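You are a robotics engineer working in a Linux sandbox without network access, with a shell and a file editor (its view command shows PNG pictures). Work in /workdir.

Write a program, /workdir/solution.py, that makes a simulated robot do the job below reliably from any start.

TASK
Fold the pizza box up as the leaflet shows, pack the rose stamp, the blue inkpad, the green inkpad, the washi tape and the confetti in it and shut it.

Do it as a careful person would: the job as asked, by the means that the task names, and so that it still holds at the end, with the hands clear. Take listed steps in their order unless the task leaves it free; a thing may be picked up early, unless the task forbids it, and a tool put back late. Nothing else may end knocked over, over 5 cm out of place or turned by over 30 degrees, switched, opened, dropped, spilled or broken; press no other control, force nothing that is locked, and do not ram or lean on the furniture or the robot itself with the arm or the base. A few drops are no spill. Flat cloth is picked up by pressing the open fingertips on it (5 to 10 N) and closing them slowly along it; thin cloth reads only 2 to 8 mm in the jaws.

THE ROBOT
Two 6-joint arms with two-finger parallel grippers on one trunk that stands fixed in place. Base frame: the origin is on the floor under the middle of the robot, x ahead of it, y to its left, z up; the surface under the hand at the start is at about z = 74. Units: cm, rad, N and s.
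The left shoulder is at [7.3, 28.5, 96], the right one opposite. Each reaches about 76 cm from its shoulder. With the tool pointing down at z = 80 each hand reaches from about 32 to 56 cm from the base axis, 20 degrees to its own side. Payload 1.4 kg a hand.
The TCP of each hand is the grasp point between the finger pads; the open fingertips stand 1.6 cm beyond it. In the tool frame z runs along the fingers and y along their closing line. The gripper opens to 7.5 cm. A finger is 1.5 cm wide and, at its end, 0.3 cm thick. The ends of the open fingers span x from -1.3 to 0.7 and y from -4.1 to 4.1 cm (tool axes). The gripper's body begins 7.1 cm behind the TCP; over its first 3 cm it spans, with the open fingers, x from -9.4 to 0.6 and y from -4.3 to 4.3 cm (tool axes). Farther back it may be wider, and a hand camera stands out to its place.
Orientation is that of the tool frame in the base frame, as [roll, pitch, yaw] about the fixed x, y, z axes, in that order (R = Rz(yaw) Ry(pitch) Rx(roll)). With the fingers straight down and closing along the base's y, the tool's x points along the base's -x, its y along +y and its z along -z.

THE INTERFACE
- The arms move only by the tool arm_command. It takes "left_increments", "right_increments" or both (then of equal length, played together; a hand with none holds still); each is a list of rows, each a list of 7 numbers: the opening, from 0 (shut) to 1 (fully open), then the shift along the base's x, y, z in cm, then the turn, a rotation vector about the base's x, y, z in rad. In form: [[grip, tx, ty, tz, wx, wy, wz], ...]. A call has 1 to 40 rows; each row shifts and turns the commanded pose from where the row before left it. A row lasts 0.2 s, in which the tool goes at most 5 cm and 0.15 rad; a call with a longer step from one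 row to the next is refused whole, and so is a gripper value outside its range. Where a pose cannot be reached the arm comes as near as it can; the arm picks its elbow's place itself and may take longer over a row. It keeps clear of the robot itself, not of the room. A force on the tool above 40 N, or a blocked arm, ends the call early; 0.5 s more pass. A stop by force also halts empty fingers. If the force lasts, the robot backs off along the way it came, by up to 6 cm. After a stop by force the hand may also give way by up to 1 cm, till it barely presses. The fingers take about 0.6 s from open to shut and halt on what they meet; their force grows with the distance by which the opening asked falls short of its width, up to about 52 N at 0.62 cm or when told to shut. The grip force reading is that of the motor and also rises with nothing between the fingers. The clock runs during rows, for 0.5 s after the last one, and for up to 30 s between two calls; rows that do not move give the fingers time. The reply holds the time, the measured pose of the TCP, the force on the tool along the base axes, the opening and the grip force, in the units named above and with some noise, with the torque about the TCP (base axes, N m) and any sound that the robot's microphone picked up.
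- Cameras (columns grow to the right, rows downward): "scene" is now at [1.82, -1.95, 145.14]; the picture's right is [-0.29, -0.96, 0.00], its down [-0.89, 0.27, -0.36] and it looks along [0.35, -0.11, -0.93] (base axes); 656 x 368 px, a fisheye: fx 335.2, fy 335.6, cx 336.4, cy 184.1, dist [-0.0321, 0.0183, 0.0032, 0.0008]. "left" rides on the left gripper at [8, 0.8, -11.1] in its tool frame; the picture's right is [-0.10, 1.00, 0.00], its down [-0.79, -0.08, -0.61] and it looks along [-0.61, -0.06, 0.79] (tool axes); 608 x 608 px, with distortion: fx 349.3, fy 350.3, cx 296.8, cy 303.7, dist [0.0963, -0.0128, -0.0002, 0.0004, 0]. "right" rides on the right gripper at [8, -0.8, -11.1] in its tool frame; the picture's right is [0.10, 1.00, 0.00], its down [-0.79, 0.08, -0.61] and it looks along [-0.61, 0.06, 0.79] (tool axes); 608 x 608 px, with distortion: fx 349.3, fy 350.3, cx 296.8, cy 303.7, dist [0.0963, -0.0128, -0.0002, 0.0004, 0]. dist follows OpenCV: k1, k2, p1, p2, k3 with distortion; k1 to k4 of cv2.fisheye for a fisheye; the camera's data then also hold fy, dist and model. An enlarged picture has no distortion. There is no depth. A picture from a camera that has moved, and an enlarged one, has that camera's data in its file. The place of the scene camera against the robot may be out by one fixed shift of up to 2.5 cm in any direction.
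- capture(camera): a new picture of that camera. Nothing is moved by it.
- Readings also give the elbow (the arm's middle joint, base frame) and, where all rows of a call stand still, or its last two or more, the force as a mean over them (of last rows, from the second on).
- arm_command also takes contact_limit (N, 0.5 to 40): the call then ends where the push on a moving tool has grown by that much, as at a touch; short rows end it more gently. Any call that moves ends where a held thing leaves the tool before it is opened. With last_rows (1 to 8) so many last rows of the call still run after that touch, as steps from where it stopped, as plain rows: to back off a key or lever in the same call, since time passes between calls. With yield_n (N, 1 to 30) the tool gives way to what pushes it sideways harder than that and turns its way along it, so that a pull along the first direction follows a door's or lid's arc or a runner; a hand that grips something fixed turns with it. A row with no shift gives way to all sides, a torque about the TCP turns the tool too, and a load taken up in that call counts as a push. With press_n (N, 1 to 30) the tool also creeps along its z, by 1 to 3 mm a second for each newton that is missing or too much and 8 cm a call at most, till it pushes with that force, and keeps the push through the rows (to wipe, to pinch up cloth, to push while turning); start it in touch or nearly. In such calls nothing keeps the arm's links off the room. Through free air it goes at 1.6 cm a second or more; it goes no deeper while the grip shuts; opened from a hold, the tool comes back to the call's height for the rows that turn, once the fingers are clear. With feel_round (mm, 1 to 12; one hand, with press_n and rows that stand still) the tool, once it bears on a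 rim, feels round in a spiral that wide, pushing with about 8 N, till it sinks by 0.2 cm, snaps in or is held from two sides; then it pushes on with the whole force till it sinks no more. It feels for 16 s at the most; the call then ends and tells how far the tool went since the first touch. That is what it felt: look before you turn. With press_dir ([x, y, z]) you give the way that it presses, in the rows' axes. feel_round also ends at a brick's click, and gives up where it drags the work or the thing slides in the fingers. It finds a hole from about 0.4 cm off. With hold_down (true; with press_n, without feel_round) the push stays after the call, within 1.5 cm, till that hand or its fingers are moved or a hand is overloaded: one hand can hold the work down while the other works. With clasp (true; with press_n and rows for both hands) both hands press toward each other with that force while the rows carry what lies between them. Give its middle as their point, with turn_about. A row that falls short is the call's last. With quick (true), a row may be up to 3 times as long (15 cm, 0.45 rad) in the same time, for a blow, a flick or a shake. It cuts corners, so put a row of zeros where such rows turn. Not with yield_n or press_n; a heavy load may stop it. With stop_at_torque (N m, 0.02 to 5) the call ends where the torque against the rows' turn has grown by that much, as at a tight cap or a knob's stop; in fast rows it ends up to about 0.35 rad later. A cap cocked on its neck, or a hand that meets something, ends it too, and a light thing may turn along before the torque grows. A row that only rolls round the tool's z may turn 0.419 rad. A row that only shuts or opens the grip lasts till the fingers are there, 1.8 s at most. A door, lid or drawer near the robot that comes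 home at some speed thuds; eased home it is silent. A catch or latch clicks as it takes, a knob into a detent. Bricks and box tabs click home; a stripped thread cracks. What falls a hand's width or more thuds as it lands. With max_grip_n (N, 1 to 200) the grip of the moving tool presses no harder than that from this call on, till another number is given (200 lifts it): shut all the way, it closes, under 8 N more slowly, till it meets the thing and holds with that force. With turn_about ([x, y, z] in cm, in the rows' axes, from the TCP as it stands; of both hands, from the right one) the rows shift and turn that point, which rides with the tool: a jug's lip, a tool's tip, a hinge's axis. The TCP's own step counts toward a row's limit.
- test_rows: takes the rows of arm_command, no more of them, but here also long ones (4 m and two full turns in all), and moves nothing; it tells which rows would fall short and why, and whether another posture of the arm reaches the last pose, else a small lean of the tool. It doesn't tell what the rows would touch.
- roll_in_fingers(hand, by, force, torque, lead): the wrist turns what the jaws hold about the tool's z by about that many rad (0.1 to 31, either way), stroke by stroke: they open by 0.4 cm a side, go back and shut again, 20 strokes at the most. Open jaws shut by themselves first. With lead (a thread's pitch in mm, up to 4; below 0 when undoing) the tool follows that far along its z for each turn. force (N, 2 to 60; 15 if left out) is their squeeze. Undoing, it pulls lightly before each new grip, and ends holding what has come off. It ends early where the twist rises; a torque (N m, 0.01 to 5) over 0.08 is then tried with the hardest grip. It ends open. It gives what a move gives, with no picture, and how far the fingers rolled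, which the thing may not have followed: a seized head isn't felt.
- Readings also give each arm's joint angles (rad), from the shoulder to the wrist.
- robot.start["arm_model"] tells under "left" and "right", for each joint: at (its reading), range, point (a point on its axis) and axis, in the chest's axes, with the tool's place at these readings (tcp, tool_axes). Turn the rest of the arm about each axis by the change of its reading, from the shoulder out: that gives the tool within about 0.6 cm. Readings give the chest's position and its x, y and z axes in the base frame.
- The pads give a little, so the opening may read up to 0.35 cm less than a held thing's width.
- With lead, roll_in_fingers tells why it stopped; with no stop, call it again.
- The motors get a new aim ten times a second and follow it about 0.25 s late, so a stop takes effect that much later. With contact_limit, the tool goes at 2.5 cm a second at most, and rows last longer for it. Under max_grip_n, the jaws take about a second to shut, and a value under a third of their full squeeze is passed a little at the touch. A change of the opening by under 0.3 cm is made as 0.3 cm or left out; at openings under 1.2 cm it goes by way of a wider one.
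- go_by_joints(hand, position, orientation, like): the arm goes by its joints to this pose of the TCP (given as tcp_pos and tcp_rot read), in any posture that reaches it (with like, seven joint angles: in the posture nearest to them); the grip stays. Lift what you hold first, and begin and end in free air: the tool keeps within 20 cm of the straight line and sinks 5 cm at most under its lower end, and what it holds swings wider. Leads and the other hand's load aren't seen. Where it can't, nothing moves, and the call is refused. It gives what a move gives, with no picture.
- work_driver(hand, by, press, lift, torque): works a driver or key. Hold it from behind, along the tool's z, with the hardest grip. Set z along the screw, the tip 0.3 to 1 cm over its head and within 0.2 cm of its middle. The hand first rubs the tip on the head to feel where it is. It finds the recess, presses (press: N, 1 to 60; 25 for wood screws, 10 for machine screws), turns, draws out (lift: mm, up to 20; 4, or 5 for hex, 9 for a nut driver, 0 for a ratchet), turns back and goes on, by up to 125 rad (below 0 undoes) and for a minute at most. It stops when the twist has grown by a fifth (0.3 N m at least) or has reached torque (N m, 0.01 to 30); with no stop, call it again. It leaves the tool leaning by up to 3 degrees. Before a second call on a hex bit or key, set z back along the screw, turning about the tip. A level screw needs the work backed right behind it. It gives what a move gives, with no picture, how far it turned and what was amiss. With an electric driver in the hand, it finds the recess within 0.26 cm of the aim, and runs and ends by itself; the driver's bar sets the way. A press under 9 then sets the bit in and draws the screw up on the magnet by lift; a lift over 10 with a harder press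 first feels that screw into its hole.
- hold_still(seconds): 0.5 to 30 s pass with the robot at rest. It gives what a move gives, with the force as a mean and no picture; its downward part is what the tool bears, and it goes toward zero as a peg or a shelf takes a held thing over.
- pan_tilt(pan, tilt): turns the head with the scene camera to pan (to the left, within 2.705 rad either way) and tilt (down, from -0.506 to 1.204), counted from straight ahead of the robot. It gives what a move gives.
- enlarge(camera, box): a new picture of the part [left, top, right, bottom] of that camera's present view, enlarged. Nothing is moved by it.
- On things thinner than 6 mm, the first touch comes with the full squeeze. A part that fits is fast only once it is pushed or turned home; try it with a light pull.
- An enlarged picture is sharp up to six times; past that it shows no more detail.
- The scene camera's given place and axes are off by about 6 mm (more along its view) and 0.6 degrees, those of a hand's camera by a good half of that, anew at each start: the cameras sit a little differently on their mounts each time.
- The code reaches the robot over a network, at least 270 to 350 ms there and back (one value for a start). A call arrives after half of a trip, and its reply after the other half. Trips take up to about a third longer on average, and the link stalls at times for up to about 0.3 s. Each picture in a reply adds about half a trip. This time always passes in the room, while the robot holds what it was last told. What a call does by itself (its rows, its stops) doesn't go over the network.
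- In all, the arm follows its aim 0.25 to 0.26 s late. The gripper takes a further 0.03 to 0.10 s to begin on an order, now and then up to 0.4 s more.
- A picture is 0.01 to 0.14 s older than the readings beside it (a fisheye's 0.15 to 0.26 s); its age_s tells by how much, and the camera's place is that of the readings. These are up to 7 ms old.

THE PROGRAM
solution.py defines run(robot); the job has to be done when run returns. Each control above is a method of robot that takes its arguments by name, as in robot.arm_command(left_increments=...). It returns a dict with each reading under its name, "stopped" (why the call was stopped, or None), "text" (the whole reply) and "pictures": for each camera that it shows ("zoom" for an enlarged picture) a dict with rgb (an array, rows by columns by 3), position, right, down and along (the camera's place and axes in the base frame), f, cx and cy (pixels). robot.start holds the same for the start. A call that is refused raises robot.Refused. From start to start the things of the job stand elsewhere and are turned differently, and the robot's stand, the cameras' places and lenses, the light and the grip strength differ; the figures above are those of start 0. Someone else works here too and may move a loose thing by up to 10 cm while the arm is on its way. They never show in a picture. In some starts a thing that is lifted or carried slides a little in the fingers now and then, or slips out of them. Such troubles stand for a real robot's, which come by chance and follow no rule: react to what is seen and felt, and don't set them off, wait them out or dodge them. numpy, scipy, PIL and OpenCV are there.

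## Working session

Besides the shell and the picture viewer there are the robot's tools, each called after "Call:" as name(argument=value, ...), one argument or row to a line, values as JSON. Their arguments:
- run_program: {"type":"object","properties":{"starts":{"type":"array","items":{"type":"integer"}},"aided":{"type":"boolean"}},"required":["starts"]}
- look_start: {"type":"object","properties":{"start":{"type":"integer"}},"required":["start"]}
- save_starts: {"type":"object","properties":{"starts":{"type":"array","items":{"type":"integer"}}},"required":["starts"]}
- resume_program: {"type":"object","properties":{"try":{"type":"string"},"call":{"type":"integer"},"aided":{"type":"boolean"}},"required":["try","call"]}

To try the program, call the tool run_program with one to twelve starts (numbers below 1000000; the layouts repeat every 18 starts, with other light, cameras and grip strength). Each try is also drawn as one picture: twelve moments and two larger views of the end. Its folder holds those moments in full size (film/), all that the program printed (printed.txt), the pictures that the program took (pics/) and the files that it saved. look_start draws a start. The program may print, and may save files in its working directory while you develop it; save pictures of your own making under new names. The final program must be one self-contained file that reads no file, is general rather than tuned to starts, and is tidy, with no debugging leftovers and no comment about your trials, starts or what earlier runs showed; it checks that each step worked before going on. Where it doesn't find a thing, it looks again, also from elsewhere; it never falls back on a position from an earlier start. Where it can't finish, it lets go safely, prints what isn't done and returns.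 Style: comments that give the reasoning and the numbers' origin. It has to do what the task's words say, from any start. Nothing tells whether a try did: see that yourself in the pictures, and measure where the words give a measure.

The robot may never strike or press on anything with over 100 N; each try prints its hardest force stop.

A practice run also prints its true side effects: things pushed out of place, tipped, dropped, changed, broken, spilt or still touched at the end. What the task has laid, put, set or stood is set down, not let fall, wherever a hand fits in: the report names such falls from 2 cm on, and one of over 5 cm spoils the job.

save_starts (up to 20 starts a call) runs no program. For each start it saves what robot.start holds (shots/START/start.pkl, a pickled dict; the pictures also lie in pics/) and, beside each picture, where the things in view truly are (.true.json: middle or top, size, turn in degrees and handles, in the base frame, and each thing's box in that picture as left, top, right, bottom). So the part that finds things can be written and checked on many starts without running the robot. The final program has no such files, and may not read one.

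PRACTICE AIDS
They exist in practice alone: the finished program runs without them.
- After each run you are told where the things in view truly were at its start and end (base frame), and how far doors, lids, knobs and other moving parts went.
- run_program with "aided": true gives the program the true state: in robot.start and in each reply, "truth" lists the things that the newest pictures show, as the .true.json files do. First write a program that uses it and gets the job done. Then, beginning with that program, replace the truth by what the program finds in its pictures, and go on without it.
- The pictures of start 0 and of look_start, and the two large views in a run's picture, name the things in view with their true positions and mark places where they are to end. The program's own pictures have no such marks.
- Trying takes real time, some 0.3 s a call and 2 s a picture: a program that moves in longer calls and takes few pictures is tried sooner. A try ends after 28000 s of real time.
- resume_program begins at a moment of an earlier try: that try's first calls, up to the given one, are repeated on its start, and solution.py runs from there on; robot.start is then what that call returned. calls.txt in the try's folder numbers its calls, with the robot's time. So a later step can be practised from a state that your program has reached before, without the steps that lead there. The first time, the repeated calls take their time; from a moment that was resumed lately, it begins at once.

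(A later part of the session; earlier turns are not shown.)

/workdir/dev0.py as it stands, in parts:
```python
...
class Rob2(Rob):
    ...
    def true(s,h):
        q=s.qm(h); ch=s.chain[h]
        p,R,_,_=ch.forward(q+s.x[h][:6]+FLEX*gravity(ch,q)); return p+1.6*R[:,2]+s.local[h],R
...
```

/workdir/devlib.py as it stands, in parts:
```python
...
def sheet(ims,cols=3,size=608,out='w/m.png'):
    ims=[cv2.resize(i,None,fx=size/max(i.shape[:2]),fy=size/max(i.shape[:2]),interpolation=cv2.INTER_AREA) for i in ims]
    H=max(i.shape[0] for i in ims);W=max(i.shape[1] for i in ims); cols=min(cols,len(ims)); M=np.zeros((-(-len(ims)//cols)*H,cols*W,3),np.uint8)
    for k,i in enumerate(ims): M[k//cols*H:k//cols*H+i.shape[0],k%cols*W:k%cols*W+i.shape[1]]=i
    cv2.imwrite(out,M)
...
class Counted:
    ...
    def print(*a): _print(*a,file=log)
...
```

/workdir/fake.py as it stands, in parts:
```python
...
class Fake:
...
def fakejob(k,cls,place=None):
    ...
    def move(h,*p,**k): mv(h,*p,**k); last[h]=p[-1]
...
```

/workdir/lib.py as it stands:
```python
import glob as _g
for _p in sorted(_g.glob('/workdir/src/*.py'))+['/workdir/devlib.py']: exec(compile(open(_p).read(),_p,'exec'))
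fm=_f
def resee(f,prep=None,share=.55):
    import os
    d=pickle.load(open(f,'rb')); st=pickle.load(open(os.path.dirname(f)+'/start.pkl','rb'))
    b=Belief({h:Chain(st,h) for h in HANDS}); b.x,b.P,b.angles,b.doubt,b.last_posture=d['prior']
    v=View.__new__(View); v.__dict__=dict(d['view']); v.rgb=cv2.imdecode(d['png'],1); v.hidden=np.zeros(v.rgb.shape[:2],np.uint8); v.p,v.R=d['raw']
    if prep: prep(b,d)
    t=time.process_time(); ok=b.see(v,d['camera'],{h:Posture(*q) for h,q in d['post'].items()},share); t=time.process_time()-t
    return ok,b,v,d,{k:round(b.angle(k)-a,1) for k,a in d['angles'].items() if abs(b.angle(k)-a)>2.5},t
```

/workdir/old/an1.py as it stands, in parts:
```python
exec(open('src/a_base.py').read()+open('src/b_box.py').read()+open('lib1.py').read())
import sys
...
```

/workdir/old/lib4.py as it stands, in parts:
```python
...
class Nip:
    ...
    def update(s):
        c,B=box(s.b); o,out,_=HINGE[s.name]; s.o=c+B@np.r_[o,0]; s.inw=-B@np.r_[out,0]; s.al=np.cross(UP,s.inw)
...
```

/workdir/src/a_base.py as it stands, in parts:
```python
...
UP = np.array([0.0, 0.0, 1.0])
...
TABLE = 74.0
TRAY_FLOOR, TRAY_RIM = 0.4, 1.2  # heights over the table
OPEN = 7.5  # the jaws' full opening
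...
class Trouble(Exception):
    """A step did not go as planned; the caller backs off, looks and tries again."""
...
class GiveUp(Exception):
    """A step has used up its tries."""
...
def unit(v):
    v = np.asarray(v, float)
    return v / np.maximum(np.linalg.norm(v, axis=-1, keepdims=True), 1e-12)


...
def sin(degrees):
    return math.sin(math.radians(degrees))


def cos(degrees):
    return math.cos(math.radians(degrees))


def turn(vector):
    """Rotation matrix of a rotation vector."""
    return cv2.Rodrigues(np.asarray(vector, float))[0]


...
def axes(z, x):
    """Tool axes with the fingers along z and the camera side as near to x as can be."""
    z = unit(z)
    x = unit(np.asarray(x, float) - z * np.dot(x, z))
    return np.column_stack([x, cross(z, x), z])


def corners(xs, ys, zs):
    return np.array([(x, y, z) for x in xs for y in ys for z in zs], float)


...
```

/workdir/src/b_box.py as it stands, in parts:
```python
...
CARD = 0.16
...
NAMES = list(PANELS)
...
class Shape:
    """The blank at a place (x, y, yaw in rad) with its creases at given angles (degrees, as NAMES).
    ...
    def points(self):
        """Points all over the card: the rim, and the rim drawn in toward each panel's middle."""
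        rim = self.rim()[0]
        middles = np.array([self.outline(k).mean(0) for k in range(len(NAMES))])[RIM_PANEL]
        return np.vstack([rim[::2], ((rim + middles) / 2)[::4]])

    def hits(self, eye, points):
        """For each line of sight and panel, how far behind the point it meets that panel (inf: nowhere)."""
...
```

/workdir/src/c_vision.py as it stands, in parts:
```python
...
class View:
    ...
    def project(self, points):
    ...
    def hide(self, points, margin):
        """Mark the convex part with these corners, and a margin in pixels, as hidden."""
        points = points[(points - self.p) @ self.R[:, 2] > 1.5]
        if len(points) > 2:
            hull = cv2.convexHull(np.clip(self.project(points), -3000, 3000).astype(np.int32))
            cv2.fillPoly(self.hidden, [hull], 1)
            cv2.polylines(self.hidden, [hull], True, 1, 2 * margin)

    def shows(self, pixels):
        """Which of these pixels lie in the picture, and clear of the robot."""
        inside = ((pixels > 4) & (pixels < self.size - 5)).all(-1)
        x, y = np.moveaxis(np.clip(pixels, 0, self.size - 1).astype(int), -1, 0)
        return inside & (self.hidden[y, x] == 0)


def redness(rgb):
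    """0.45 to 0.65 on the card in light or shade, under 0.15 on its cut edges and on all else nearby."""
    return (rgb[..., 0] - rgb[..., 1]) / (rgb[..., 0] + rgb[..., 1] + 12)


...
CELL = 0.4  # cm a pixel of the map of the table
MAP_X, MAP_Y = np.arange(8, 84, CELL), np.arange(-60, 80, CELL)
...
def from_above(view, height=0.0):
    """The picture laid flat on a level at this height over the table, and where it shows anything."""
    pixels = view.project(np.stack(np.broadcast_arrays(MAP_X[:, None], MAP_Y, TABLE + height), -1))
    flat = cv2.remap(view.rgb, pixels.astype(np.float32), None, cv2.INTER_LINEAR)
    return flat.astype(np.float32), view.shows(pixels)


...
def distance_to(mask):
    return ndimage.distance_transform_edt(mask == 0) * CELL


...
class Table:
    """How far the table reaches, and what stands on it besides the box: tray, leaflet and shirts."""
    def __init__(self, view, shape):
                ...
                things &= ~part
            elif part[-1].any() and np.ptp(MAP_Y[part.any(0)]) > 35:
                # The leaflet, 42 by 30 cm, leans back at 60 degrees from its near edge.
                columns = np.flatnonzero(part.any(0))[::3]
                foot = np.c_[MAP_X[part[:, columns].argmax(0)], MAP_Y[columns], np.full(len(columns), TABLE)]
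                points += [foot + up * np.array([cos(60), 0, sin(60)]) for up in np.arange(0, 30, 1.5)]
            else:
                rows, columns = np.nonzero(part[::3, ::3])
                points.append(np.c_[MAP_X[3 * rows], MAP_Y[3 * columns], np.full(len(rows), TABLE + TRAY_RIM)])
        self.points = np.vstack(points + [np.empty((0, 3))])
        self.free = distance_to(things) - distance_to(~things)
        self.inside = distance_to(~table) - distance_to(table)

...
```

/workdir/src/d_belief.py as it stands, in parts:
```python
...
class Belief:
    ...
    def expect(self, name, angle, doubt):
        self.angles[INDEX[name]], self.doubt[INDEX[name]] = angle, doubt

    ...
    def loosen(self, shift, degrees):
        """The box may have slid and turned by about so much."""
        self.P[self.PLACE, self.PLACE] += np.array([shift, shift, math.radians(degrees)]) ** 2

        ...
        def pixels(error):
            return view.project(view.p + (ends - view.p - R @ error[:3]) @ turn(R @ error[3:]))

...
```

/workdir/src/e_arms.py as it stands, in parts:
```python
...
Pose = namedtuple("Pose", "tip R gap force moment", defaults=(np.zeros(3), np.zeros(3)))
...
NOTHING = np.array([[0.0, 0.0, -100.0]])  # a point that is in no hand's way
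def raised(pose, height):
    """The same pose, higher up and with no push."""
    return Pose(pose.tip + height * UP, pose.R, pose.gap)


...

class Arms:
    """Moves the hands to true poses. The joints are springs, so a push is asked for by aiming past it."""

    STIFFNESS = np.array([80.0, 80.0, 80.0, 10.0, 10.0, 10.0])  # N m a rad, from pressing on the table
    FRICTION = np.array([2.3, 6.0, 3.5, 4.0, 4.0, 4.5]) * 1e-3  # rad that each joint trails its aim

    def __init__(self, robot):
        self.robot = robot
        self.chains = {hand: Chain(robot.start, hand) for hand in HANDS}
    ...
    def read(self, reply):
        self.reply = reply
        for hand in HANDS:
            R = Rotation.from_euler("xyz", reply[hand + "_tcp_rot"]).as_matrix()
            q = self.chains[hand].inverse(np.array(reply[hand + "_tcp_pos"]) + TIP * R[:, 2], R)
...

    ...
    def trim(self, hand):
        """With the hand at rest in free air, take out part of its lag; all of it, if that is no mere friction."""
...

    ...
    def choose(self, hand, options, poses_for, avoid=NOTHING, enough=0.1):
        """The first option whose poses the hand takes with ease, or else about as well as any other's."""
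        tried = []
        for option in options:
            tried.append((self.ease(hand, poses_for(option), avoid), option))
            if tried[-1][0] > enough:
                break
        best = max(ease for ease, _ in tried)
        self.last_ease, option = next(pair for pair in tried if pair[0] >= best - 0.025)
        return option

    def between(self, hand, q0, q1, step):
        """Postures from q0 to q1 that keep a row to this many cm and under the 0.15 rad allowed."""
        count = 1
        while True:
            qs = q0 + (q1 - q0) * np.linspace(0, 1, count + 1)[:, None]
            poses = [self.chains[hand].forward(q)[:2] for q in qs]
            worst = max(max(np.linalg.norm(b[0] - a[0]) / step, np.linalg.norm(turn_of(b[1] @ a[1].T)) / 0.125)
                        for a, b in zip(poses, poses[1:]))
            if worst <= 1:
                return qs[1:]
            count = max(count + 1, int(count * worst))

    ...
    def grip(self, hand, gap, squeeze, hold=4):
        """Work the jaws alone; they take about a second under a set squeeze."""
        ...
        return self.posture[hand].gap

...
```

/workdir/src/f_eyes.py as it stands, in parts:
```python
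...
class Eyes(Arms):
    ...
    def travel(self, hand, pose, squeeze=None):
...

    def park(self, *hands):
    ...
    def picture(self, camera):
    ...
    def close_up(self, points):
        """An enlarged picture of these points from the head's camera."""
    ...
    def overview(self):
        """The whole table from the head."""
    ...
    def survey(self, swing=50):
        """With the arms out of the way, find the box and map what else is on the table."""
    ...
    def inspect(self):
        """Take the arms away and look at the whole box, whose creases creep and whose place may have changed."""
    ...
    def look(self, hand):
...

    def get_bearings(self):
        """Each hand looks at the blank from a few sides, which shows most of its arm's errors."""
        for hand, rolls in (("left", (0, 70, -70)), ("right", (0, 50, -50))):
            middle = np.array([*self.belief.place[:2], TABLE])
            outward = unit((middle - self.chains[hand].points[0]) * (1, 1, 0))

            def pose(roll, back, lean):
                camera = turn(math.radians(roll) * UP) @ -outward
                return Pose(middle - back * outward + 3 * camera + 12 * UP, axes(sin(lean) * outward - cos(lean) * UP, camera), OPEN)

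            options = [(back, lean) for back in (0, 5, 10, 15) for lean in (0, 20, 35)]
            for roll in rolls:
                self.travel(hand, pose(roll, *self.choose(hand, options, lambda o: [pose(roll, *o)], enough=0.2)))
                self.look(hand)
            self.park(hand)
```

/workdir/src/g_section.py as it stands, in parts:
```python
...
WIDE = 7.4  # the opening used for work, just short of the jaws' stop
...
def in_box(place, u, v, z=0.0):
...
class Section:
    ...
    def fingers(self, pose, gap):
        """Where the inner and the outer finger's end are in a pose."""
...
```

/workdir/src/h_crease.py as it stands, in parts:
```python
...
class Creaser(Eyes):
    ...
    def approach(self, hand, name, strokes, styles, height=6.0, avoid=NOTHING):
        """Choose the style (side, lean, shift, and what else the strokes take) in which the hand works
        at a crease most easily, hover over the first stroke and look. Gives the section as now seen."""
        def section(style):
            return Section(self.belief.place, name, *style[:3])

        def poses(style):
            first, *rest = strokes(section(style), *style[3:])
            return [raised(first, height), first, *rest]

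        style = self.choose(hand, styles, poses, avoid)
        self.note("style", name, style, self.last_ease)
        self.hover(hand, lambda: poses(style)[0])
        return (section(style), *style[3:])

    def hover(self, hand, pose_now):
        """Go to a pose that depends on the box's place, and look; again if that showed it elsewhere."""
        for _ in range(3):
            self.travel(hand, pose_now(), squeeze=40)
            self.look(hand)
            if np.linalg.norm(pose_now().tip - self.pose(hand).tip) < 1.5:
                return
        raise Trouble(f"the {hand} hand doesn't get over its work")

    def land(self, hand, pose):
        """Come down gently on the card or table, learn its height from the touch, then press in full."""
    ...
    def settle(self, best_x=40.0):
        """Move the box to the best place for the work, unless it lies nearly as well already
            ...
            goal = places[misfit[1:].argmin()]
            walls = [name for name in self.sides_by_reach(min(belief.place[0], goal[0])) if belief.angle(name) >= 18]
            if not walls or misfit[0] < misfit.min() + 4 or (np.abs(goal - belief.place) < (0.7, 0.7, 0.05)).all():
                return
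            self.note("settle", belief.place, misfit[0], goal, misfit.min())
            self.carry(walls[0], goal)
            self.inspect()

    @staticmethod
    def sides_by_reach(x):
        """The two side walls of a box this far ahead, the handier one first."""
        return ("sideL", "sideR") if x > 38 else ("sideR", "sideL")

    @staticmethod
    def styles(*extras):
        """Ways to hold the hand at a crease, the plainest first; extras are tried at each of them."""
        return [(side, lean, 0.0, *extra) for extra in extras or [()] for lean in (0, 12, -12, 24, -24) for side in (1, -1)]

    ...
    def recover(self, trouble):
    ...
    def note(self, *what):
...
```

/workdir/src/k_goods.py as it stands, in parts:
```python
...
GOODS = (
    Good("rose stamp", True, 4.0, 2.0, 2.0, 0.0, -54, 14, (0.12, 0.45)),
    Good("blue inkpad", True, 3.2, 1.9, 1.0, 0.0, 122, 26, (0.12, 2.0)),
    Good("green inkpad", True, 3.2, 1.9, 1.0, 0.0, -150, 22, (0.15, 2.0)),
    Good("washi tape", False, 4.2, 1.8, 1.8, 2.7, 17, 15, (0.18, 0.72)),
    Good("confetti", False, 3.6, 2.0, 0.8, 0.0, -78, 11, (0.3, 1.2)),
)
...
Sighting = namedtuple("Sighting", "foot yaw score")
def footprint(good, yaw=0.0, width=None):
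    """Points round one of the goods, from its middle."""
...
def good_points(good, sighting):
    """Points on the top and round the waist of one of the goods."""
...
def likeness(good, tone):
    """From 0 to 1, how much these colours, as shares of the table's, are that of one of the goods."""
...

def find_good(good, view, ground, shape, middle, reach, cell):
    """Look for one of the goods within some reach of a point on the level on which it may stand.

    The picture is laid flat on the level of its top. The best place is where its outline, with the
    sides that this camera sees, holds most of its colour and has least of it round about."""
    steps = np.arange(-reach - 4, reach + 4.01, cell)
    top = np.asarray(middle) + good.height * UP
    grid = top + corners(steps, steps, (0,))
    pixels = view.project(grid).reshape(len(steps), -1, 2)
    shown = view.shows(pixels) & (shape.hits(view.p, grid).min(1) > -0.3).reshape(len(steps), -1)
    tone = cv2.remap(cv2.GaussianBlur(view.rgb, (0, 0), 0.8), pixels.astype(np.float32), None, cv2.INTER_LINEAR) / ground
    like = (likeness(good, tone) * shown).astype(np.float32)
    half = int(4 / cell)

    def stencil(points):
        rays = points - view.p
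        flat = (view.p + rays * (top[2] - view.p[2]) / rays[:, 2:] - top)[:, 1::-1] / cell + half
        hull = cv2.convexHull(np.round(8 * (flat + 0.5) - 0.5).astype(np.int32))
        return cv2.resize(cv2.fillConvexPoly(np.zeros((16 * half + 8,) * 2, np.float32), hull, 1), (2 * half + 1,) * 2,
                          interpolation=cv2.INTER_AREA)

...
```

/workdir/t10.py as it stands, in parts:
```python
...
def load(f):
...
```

View /workdir/w/m.png

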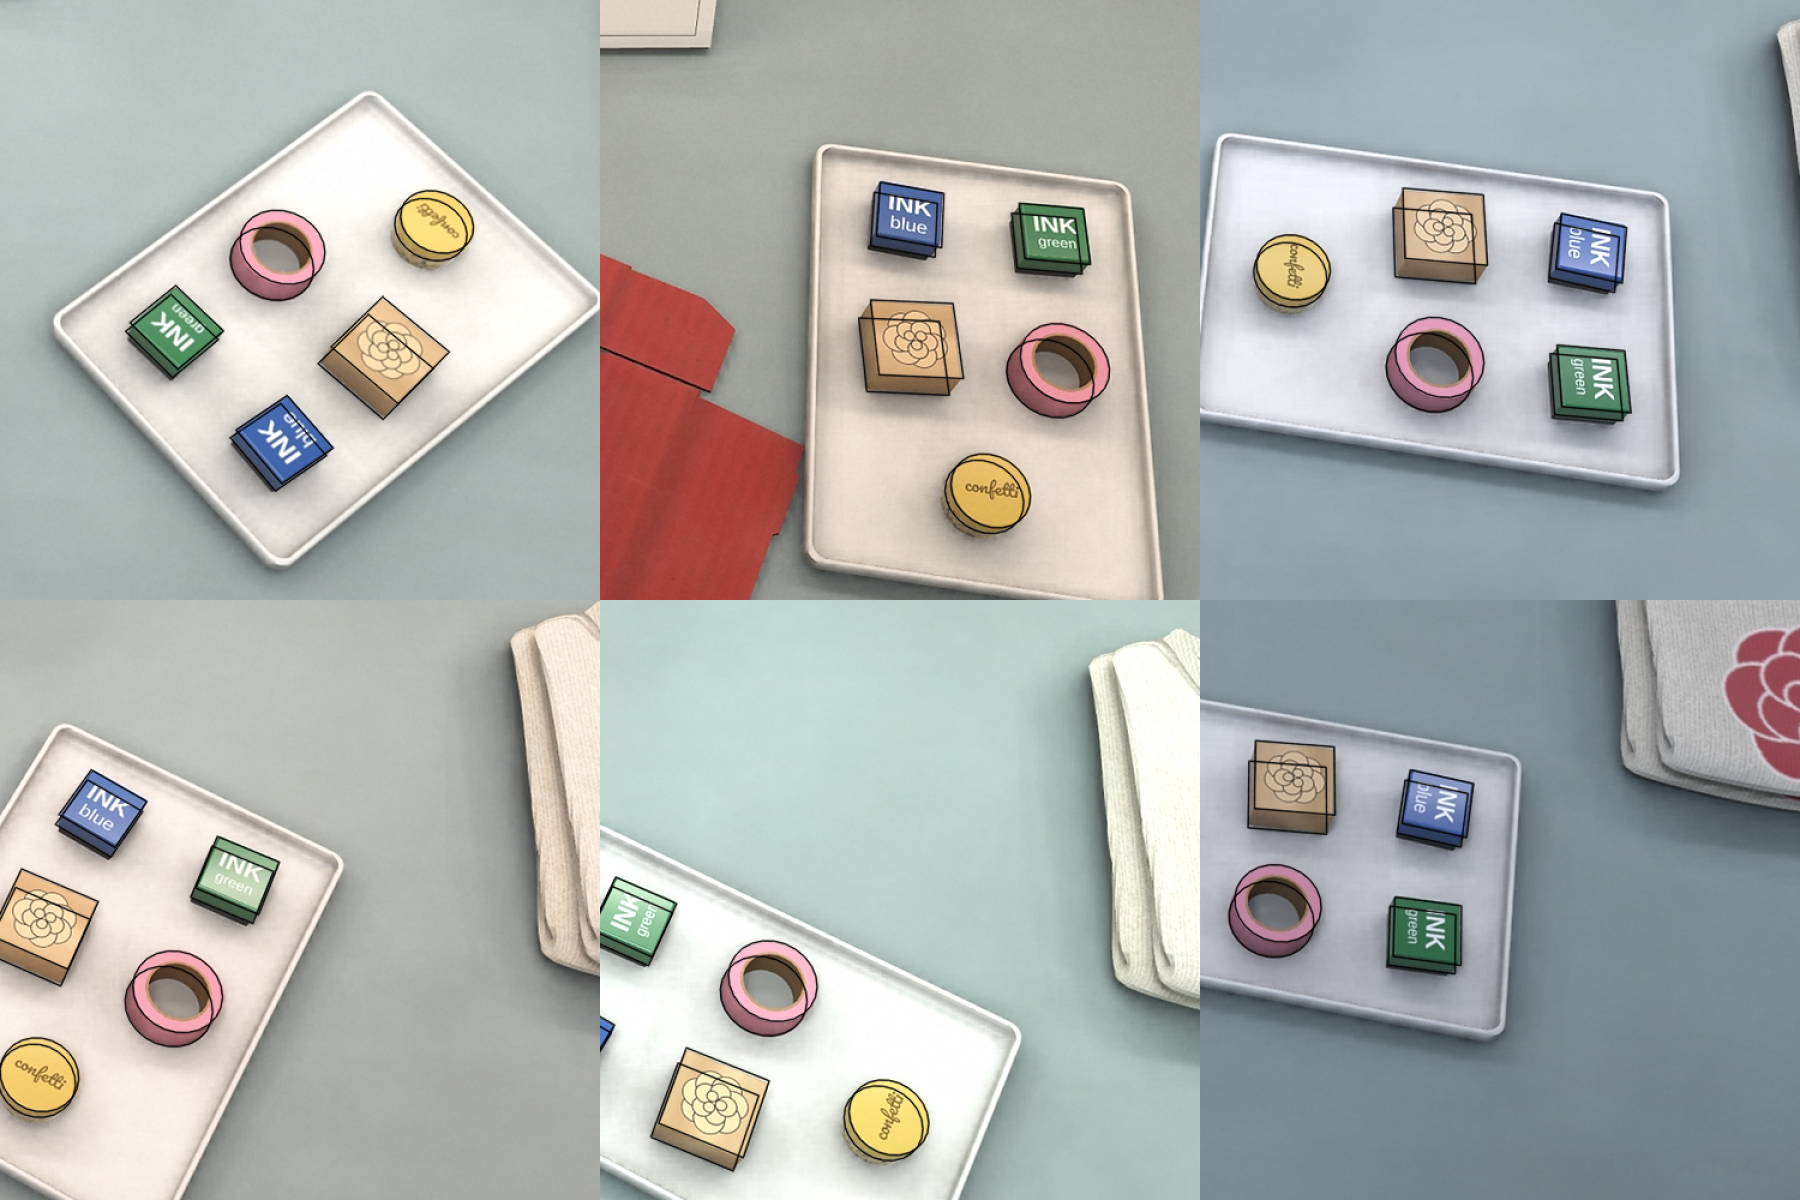

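```bash
cd /workdir && cat > t12.py <<'E'
from t10 import *
ims=[]
for f in sorted(glob.glob('runs/05[67]_start*/sv.pkl')):
    d,st,head,zoom,T=load(f); sh=Shape(d['x'][:3],np.zeros(len(NAMES))); tb=Table(head,sh)
    def ground(v):
        flat,shown=from_above(v); return np.median(flat[shown&(tb.free>2)&(tb.inside>2)&(redness(flat)<.2)],0)
    out=[]
    for g in GOODS:
        head.hidden[:]=0; c=find_good(g,head,ground(head),sh,np.array([43,-5,74.4]),40,.4)
        head.hide(good_points(g,c),6); c2=find_good(g,head,ground(head),sh,np.array([43,-5,74.4]),40,.4)
        out.append(f'{c.score:.2f}/{c2.score:.2f}@{c2.foot[0]:.0f},{c2.foot[1]:.0f}')
    print(f[9:-7],ground(head),ground(zoom),*out)
    if f.split('start')[1][:2] in('11','14','17'):
        x,y=head.project(c.foot).astype(int); ims.append(cv2.resize(head.rgb[max(y-80,0):y+80,x-80:x+80,::-1],None,fx=3,fy=3))
sheet(ims,3,480)
E
python t12.py
```

```text
start3 [191. 203. 199.] [177. 188. 185.] 0.60/0.01@43,-20 0.83/0.00@3,-45 0.83/0.00@3,-45 0.55/0.16@61,27 0.64/0.00@3,-45
start0 [173. 177. 168.] [166. 169. 161.] 0.80/0.03@40,-26 0.80/0.00@15,-26 0.83/0.00@3,-45 0.59/0.08@55,22 0.84/0.00@3,-45
start1 [147. 153. 144.] [139. 145. 138.] 0.76/0.62@22,27 0.77/0.01@3,-40 0.84/0.00@3,-45 0.63/0.10@62,-45 0.84/0.00@3,-45
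start10 [151. 165. 168.] [140. 154. 156.] 0.86/0.03@45,-4 0.83/0.07@5,-31 0.85/0.00@3,-45 0.68/0.23@51,-34 0.80/0.00@3,-45
start11 [191. 200. 192.] [176. 186. 178.] 0.36/0.03@39,-24 0.79/0.03@3,-34 0.77/0.00@3,-45 0.43/0.12@21,0 0.56/0.00@3,-45
start12 [165. 182. 192.] [157. 173. 181.] 0.83/0.01@41,-18 0.79/0.05@3,-37 0.79/0.00@3,-45 0.73/0.23@56,31 0.81/0.00@3,-45
start14 [184. 187. 180.] [180. 184. 177.] 0.39/0.02@37,-12 0.79/0.00@3,-26 0.41/0.00@3,-45 0.52/0.21@51,-41 0.75/0.00@3,-45
start15 [158. 168. 164.] [148. 159. 154.] 0.80/0.03@39,-13 0.87/0.08@3,-39 0.84/0.00@3,-45 0.69/0.21@51,-45 0.81/0.00@3,-45
start17 [186. 206. 201.] [188. 210. 204.] 0.75/0.01@35,-13 0.87/0.00@3,-21 0.61/0.00@3,-45 0.53/0.22@48,-44 0.79/0.00@3,-45
start2 [157. 163. 156.] [154. 160. 153.] 0.83/0.59@22,26 0.78/0.01@3,-31 0.82/0.00@3,-45 0.66/0.09@59,-45 0.79/0.00@3,-45
start8 [138. 153. 162.] [125. 140. 150.] 0.82/0.61@21,31 0.81/0.09@3,-33 0.84/0.00@3,-45 0.71/0.23@60,-39 0.79/0.00@3,-45
```

View /workdir/w/m.png

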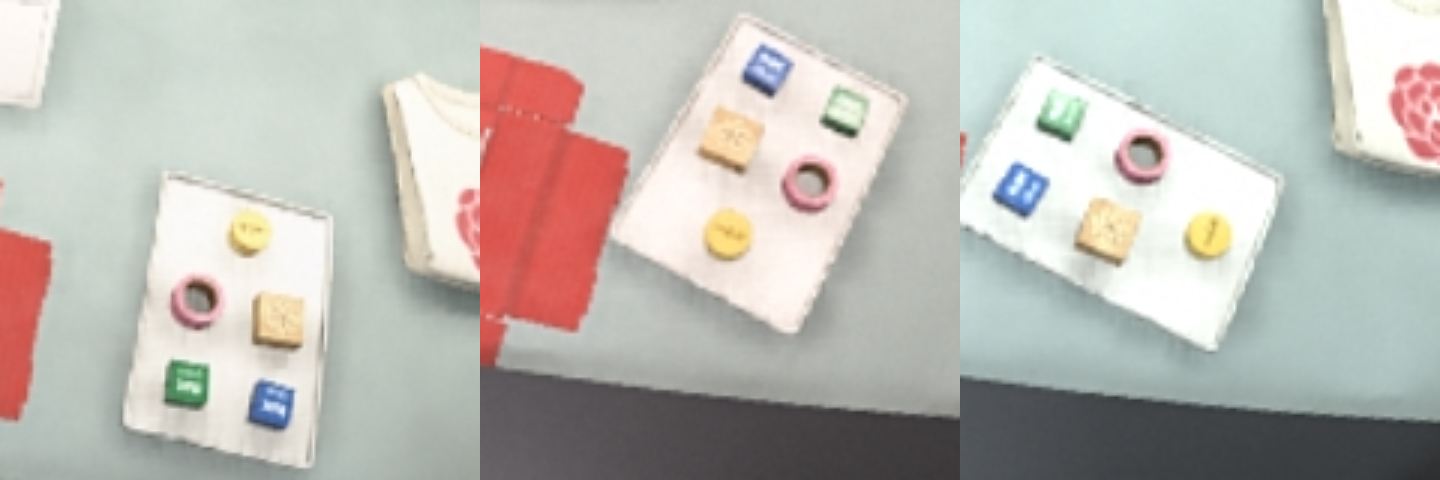

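```bash
cd /workdir && python - <<'E'
s=open('src/k_goods.py').read()
s=s.replace('0.0, -54, 14, (0.12, 0.45))','0.0, -59, 19, (0.1, 0.4))').replace('0.0, -78, 11, (0.3, 1.2))','0.0, -83, 16, (0.3, 1.2))')
s=s.replace("def find_good(good, view, ground, shape, middle, reach, cell):","def find_good(good, view, table, shape, middle, reach, cell):")
s=s.replace('''    shown = view.shows(pixels) & (shape.hits(view.p, grid).min(1) > -0.3).reshape(len(steps), -1)
    tone = cv2.remap(cv2.GaussianBlur(view.rgb, (0, 0), 0.8), pixels.astype(np.float32), None, cv2.INTER_LINEAR) / ground
    like = (likeness(good, tone) * shown).astype(np.float32)
''','''    open_to_view = (shape.hits(view.p, grid).min(1) > -0.3) & (table.lookup(table.inside, grid) > 1)
    shown = view.shows(pixels) & open_to_view.reshape(len(steps), -1)
    flat = cv2.remap(cv2.GaussianBlur(view.rgb, (0, 0), 0.8), pixels.astype(np.float32), None, cv2.INTER_LINEAR)
    like = (likeness(good, flat / table.colour(view)) * shown).astype(np.float32)
''')
s=s.replace("""        flat = (view.p + rays * (top[2] - view.p[2]) / rays[:, 2:] - top)[:, 1::-1] / cell + half
        hull = cv2.convexHull(np.round(8 * (flat + 0.5) - 0.5).astype(np.int32))""","""        level = (view.p + rays * (top[2] - view.p[2]) / rays[:, 2:] - top)[:, 1::-1] / cell + half
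        hull = cv2.convexHull(np.round(8 * level + 3.5).astype(np.int32))""")
s+='''

class Packer(Closer):
    """Sets the goods down in the box, side by side."""

    # For each of the goods: its place (u, v), and whether the jaws close along u there. So laid out
    # they are 1 cm or more apart and from the wings and flap, and each has room for the fingers.
    BERTHS = dict(zip(GOODS, ((-0.3, 3.0, True), (-4.9, 2.5, False), (-4.9, -2.3, False), (0.6, -2.4, True), (4.8, 1.2, False))))
    CARRY = 6.8  # the walls are 5.2 cm high
    FOUND = 0.3  # the goods score 0.5 to 0.95, the pink shirt and all else under 0.25

    def __init__(self, robot):
        super().__init__(robot)
        self.stock = {}

    def in_frame(self, points):
        """The u and v of these points."""
        return ((points - in_box(self.belief.place, 0, 0)) @ turn(self.belief.place[2] * UP))[..., :2]

    def is_inside(self, points, margin=0.0):
        """Whether all these points lie over the box's bottom, so far from its side walls and front."""
        u, v = self.in_frame(np.atleast_2d(points)).T
        return (np.abs(u) < 8.05 - margin).all() and (v > margin - 6.4).all() and (v < 7).all()

    def on_floor(self, point):
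        """The point under another on the box's bottom, on the tray or on the table."""
        on_tray = self.table.lookup(self.table.free, [point])[0] < -1
        return np.array([*point[:2], TABLE + (CARD if self.is_inside(point) else TRAY_FLOOR if on_tray else 0)])

    def sight(self, good, view, near, reach):
        """Find one of the goods roughly, then to a millimetre; None if it isn't there."""
        shape = self.belief.shape()
        rough = find_good(good, view, self.table, shape, self.on_floor(near), reach, CELL)
        found = find_good(good, view, self.table, shape, self.on_floor(rough.foot), 1.2, 0.1)
        return found if found.score > self.FOUND else None

    def take_stock(self):
        """Look from the head for all the goods, and then more closely."""
        self.inspect()
        view, middle = self.overview(), np.array([45.0, 0, TABLE])
        rough = {good: find_good(good, view, self.table, self.belief.shape(), middle, 42, CELL) for good in GOODS}
        rough = {good: found.foot for good, found in rough.items() if found.score > self.FOUND - 0.1}
        view = self.close_up(np.vstack([foot + corners((-8, 8), (-8, 8), (0,)) for foot in [middle, *rough.values()]]))
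        self.belief.camera(view, "scene", self.posture)
        self.stock = {good: found for good, foot in rough.items() if (found := self.sight(good, view, foot, 1))}
        self.note("stock", *[(good.name[:5], found.foot[:2], found.score) for good, found in self.stock.items()])

    def seek(self, good):
        """The box may hide a thing from the head, so the hands look round it and into it."""
        for hand, roll in (("right", 0), ("left", 0), ("right", 70), ("left", -70), ("right", -70), ("left", 70)):
            self.look_round(hand, roll)
            view = self.picture(hand)
            self.belief.camera(view, hand, self.posture)
            found = self.sight(good, view, in_box(self.belief.place, 0, 0), 30)
            self.park(hand)
            if found:
                self.stock[good] = found
                return
        raise Trouble(f"the {good.name} is not to be seen")

    def is_packed(self, good, margin):
        found = self.stock.get(good)
        return found is not None and self.is_inside(found.foot + footprint(good, found.yaw), margin)

    @staticmethod
    def beside(foot, heading, lean, gap, height=0.4):
        """The fingers' ends are on both sides of a thing, so far over its foot. The camera's side
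        points to a heading (rad), and the hand leans that way."""
        camera = turn(heading * UP)[:, 0]
        tip = foot + (height + 0.6 * abs(sin(lean))) * UP - 0.6 * sin(lean) * camera
        return Pose(tip, axes(-cos(lean) * UP - sin(lean) * camera, camera), gap)

    def plan(self, good):
        """The hand and its lean, its heading at the pick, and its place (u, v) and heading in the box."""
        place, found = self.belief.place, self.stock[good]
        others = np.vstack([NOTHING] + [good_points(*entry) for entry in self.stock.items() if entry[0] != good])
        card = self.belief.shape().points()
        self.clutter = np.vstack([self.table.points[self.table.points[:, 2] > TABLE + 3], others])

        def ease(hand, foot, heading, lean, slack):
            pose = self.beside(foot, heading, lean, good.width + slack)
            return self.ease(hand, [pose, raised(pose, self.CARRY)], card[card[:, 2] > TABLE + 1.5])

        @lru_cache(maxsize=None)
        def pick(hand, lean):
            headings = found.yaw + np.radians(np.arange(0, 360, 90 if good.square else 30))
            return max((ease(hand, found.foot, heading, lean, 2), heading) for heading in headings)

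        def free(spot):
            ring = in_box(place, *spot) + footprint(good, place[2], good.width + 1)
            polygon = ring[:, :2].astype(np.float32)
            return self.is_inside(ring, 0.5) and all(cv2.pointPolygonTest(polygon, tuple(p), False) < 0 for p in others[:, :2])

        *berth, along_u = self.BERTHS[good]
        spots = sorted(berth + corners(*[np.arange(-15, 16) * 0.7] * 2, (0,))[:, :2], key=lambda s: np.linalg.norm(s - berth))
        turns = (90, -90, 0, 180) if along_u else (0, 180, 90, -90)
        options = [(hand, lean, spot, math.radians(heading)) for spot in list(filter(free, spots))[:25] or [berth]
                   for hand in ("right", "left") for heading in turns for lean in (0, 12, -12, 24, -24, 34, -34)]
        hand, lean, spot, heading = first_good(options, lambda o: min(
            pick(*o[:2])[0], ease(o[0], in_box(place, *o[2], CARD), place[2] + o[3], o[1], 0.8) + 0.02), 0.065)
        self.note("plan", good.name, hand, lean, spot, math.degrees(heading), pick(hand, lean), LAST_EASE[0])
        return hand, lean, pick(hand, lean)[1], spot, heading

    def pick_up(self, good, hand, lean, heading):
        """Look at one of the goods from just above, feel for the level on which it stands, and lift it."""
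        def pose(found, gap, height):
            spin = (found.yaw - heading + math.pi / 4) % (math.pi / 2) - math.pi / 4 if good.square else 0
            return self.beside(found.foot, heading + spin, lean, gap, height)

        def sight(view, reach):
            self.belief.camera(view, hand, self.posture)
            found = self.sight(good, view, self.stock[good].foot, reach)
            if found is None or np.linalg.norm(found.foot - self.stock[good].foot) > 3:
                raise Trouble(f"the {good.name} is no longer where it was")
            self.note("sight", found.foot - self.stock[good].foot, math.degrees(found.yaw), found.score)
            self.stock[good] = found
            return found

        wide = good.width + 2
        self.travel(hand, pose(self.stock[good], WIDE, 6), squeeze=40)
        self.trim(hand)
        found = sight(self.picture(hand), 4)
        self.move(hand, pose(found, wide, 3.4), step=2)
        self.land(hand, pose(found, wide, 0)._replace(force=-4 * UP))
        self.move(hand, pose(found, wide, 0.5), hold=1)
        found = sight(self.picture(hand), 1)
        self.move(hand, pose(found, wide, 0.4))
        gap = self.grip(hand, 0, 15, hold=6)
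        self.note("grip", gap)
        if gap < 1.5:
            raise Trouble(f"the jaws missed the {good.name}")
        self.carrying = True
        self.move(hand, pose(found, 0, 1.4), pose(found, 0, 0.4 + self.CARRY), step=2)

    def put_down(self, good, hand, lean, spot, heading):
        """Carry the thing over the walls, lower it till the bottom bears it and only then let go."""
        def pose(gap, height):
            return self.beside(in_box(self.belief.place, *spot, CARD), self.belief.place[2] + heading, lean, gap, height)

        self.hover(hand, lambda: pose(0, 0.4 + self.CARRY), squeeze=15)
        width = self.posture[hand].gap
        if width < 1.5:
            raise Trouble(f"the {good.name} has slipped out")
        self.move(hand, pose(0, 1.6), step=1.5)
        self.move(hand, pose(0, 0.4)._replace(force=-2 * UP), step=0.4, hold=1)
        off = self.pose(hand).tip - pose(0, 0.4).tip
        self.note("down", off, width)
        if off[2] > 1.2:
            raise Trouble(f"the {good.name} has come down on something")
        self.carrying = False
        self.move(hand, pose(0, 0.3 + off[2]))
        self.move(hand, pose(width + 0.9, 0.3 + off[2]), hold=4)
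        self.move(hand, pose(width + 0.9, 0.4 + self.CARRY), step=2)
        self.belief.loosen(0.3, 1)

    def pack(self):
        """Pack the goods in their order, looking each time at where they all are."""
        self.settle()
        self.survey()
        tries = dict.fromkeys(GOODS, 0)
        while True:
            self.take_stock()
            # One that lies in the way of a wing or the flap is moved, but that isn't worth many tries.
            good = next((good for good in GOODS if not self.is_packed(good, 0.5 if tries[good] < 3 else -0.5)), None)
            if good is None:
                self.clutter = self.table.points
                return
            tries[good] += 1
            if tries[good] > 8:
                raise GiveUp(f"the {good.name} can't be packed")
            try:
                if good not in self.stock:
                    self.seek(good)
                hand, lean, heading, *berth = self.plan(good)
                self.pick_up(good, hand, lean, heading)
                self.put_down(good, hand, lean, *berth)
            except Trouble as trouble:
                self.carrying = False
                self.recover(trouble)
'''
open('src/k_goods.py','w').write(s)

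s=open('src/c_vision.py').read()
s=s.replace('''                points.append(np.c_[MAP_X[3 * rows], MAP_Y[3 * columns], np.full(len(rows), TABLE + TRAY_RIM)])''','''                heights = np.where(distance_to(~part)[3 * rows, 3 * columns] < 2, TRAY_RIM, GOODS_TOP)
                points.append(np.c_[MAP_X[3 * rows], MAP_Y[3 * columns], TABLE + heights])''')
s=s.replace('''    @staticmethod
    def lookup(''','''    def colour(self, view):
        """The bare table's colour in a picture."""
        flat, shown = from_above(view)
        bare = shown & (self.free > 1.5) & (self.inside > 2) & (redness(flat) < 0.1)
        if bare.sum() < 30:
            raise Trouble("no bare table is in view")
        return np.median(flat[bare], 0)

    @staticmethod
    def lookup(''')
open('src/c_vision.py','w').write(s)
s=open('src/a_base.py').read()
s=s.replace("TRAY_FLOOR, TRAY_RIM = 0.4, 1.2  #","TRAY_FLOOR, TRAY_RIM, GOODS_TOP = 0.4, 1.2, 2.4  #")
open('src/a_base.py','w').write(s)

s=open('src/e_arms.py').read()
a=s.index('        """The first option whose poses the hand takes with ease'); b=s.index("    def between(")
s=s[:a]+'''        """The first option whose poses the hand takes with ease."""
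        return first_good(options, lambda option: self.ease(hand, poses_for(option), avoid), enough)

'''+s[b:]
s=s.replace('''class Arms:''','''LAST_EASE = [0]


def first_good(options, rating, enough):
    """The first option that rates well enough, or else the first that rates about as well as any."""
    tried = []
    for option in options:
        tried.append((rating(option), option))
        if tried[-1][0] > enough:
            break
    best = max(rate for rate, _ in tried)
    LAST_EASE[0], option = next(pair for pair in tried if pair[0] >= best - 0.025)
    return option


class Arms:''')
open('src/e_arms.py','w').write(s)

s=open('src/h_crease.py').read()
s=s.replace("def hover(self, hand, pose_now):","def hover(self, hand, pose_now, squeeze=40):").replace("self.travel(hand, pose_now(), squeeze=40)","self.travel(hand, pose_now(), squeeze)")
open('src/h_crease.py','w').write(s)

s=open('src/f_eyes.py').read()
a=s.index("    def get_bearings")
s=s[:a]+'''    def look_round(self, hand, roll):
        """Hold a hand over the box with its camera turned so many degrees from the arm's side."""
        middle = np.array([*self.belief.place[:2], TABLE])
        outward = unit((middle - self.chains[hand].points[0]) * (1, 1, 0))
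        camera = turn(math.radians(roll) * UP) @ -outward

        def pose(back, lean):
            return Pose(middle - back * outward + 3 * camera + 12 * UP, axes(sin(lean) * outward - cos(lean) * UP, camera), OPEN)

        options = [(back, lean) for back in (0, 5, 10, 15) for lean in (0, 20, 35)]
        self.travel(hand, pose(*self.choose(hand, options, lambda o: [pose(*o)], self.belief.shape().points(), 0.2)))

    def get_bearings(self):
        """Each hand looks at the blank from a few sides, which shows most of its arm's errors."""
        for hand, rolls in (("left", (0, 70, -70)), ("right", (0, 50, -50))):
            for roll in rolls:
                self.look_round(hand, roll)
                self.look(hand)
            self.park(hand)
'''
open('src/f_eyes.py','w').write(s)
E
sed -i 's/self\.last_ease/LAST_EASE[0]/g' src/*.py
cat > t13.py <<'E'
from fake import *
import json
G=[g.name for g in GOODS]
for k in range(18):
    d=json.load(open(f'shots/{k}/pics/000_scene.true.json')); d=d if isinstance(d,list) else d['things']; T={t['name']:t for t in d}
    for c in('left','right'):
        d=json.load(open(f'shots/{k}/pics/000_{c}.true.json')); d=d if isinstance(d,list) else d['things']; T.update({t['name']:t for t in d})
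    j=fakejob(k if k in(0,1,2,8,10,11,12,14,15,17) else 10,Packer,eval(sys.argv[1])); out=[]
    if k not in(0,1,2,8,10,11,12,14,15,17): j.table.points=j.table.points[:0]
    j.note=lambda *w:out.append(f"{w[2][0]}{w[3]}{fm(np.round(w[4]-j.BERTHS[g][:2],1)) if np.abs(w[4]-j.BERTHS[g][:2]).max()>0 else ''} h{w[5]:.0f} {w[6][0]:.2f}/{w[7]:.2f}")
    for n,a in dict(j.LOCKED,wingL=88,wingR=88,flap=43,earBL=88,earBR=88,back=30).items(): j.belief.expect(n,a,1)
    j.stock={g:Sighting(np.array([*T[g.name]['centre'][:2],74.4]),np.radians(T[g.name]['yaw'])*g.square,1) for g in GOODS if g.name in T}
    t=time.process_time()
    for g in list(j.stock):
        hand,lean,h,spot,hh=j.plan(g); j.stock[g]=Sighting(in_box(j.belief.place,*spot,CARD),j.belief.place[2],1)
    print(k,' | '.join(out),f'{time.process_time()-t:.1f}')
E
python t13.py "[40,15,-.03]"
```

```text
0 r34 h-90 0.14/0.14 | r24[0 -1.4] h180 0.40/0.10 | r12[1.4 -0.7] h-90 0.43/0.12 | r24[1.4 0] h-90 0.44/0.08 | l34[0 0.7] h180 0.38/0.04 2.5
1 r34 h-90 0.18/0.18 | r24[0 -1.4] h180 0.42/0.10 | r12[1.4 -0.7] h-90 0.34/0.12 | r24[1.4 0] h-90 0.50/0.08 | r-24[-0.7 0.7] h0 0.44/-0.02 2.4
2 r34 h-90 0.14/0.14 | r24[0 -1.4] h180 0.24/0.10 | r12[1.4 -0.7] h-90 0.15/0.12 | r24[1.4 0] h-90 0.45/0.08 | l24[0 0.7] h180 0.29/0.04 2.0
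3 r34 h-90 0.18/0.18 | l24 h180 0.19/0.07 | r12[1.4 0] h-90 0.34/0.11 | r24[1.4 0] h-90 0.48/0.07 | r-24[-0.7 0.7] h0 0.44/-0.02 2.4
4 r34 h-90 0.14/0.14 | l24 h180 0.23/0.07 | r12[1.4 0] h-90 0.43/0.11 | r24[1.4 0] h-90 0.44/0.07 | l12[0 0.7] h180 0.53/0.05 2.1
5 r34 h-90 0.14/0.14 | r24[0 -1.4] h180 0.41/0.10 | r12[1.4 -0.7] h-90 0.43/0.12 | r24[1.4 0] h-90 0.43/0.08 | l24[0 0.7] h180 0.58/0.04 2.0
6 r34 h-90 0.12/0.12 | l12 h180 0.20/0.09 | r12[1.4 0] h-90 0.42/0.11 | r24[1.4 0] h-90 0.43/0.07 | r-24[-0.7 0.7] h0 0.44/-0.02 2.4
7 r34 h-90 0.14/0.14 | r24[0 -1.4] h180 0.23/0.10 | r12[1.4 -0.7] h-90 0.39/0.12 | r24[1.4 0] h-90 0.45/0.08 | l24[0 0.7] h180 0.34/0.04 1.9
8 r34 h-90 0.14/0.14 | r24[0 -1.4] h180 0.41/0.10 | r12[1.4 -0.7] h-90 0.34/0.12 | r24[1.4 0] h-90 0.50/0.08 | l12[0 0.7] h180 0.43/0.05 2.1
9 r34 h-90 0.19/0.19 | l0 h180 0.20/0.07 | r12[1.4 0] h-90 0.43/0.11 | r24[1.4 0] h-90 0.45/0.07 | l34[0 0.7] h180 0.48/0.04 2.4
10 r34 h-90 0.19/0.19 | l0 h180 0.43/0.07 | r12[1.4 0] h-90 0.18/0.11 | r24[1.4 0] h-90 0.21/0.07 | l12[0 0.7] h180 0.12/0.05 2.3
11 r34 h-90 0.19/0.19 | r24[0 -1.4] h180 0.30/0.10 | r12[1.4 -0.7] h-90 0.19/0.12 | r24[1.4 0] h-90 0.43/0.08 | r-24[-0.7 0.7] h0 0.44/-0.02 2.5
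12 r34 h-90 0.14/0.14 | r24[0 -1.4] h180 0.41/0.10 | r12[1.4 -0.7] h-90 0.39/0.12 | r24[1.4 0] h-90 0.50/0.08 | l24[0 0.7] h180 0.62/0.04 2.1
13 r34 h-90 0.19/0.19 | l12 h180 0.16/0.09 | r12[1.4 0] h-90 0.24/0.11 | r24[1.4 0] h-90 0.43/0.07 | r-24[-0.7 0.7] h0 0.44/-0.02 2.3
14 r34 h-90 0.15/0.15 | l24 h180 0.23/0.07 | r12[1.4 0] h-90 0.42/0.11 | r24[1.4 0] h-90 0.41/0.07 | l12[0 0.7] h180 0.39/0.05 2.2
15 r34 h-90 0.15/0.15 | l0 h180 0.20/0.07 | r12[1.4 0] h-90 0.43/0.11 | r24[1.4 0] h-90 0.44/0.07 | l34[0 0.7] h180 0.48/0.04 2.6
16 r34 h-90 0.14/0.14 | r24[0 -1.4] h180 0.23/0.10 | r12[1.4 -0.7] h-90 0.23/0.12 | r24[1.4 0] h-90 0.44/0.08 | l24[0 0.7] h180 0.32/0.04 1.9
17 r34 h-90 0.12/0.12 | l0 h180 0.29/0.07 | r12[1.4 0] h-90 0.42/0.11 | r24[1.4 0] h-90 0.41/0.07 | l24[0 0.7] h180 0.36/0.04 2.1
```

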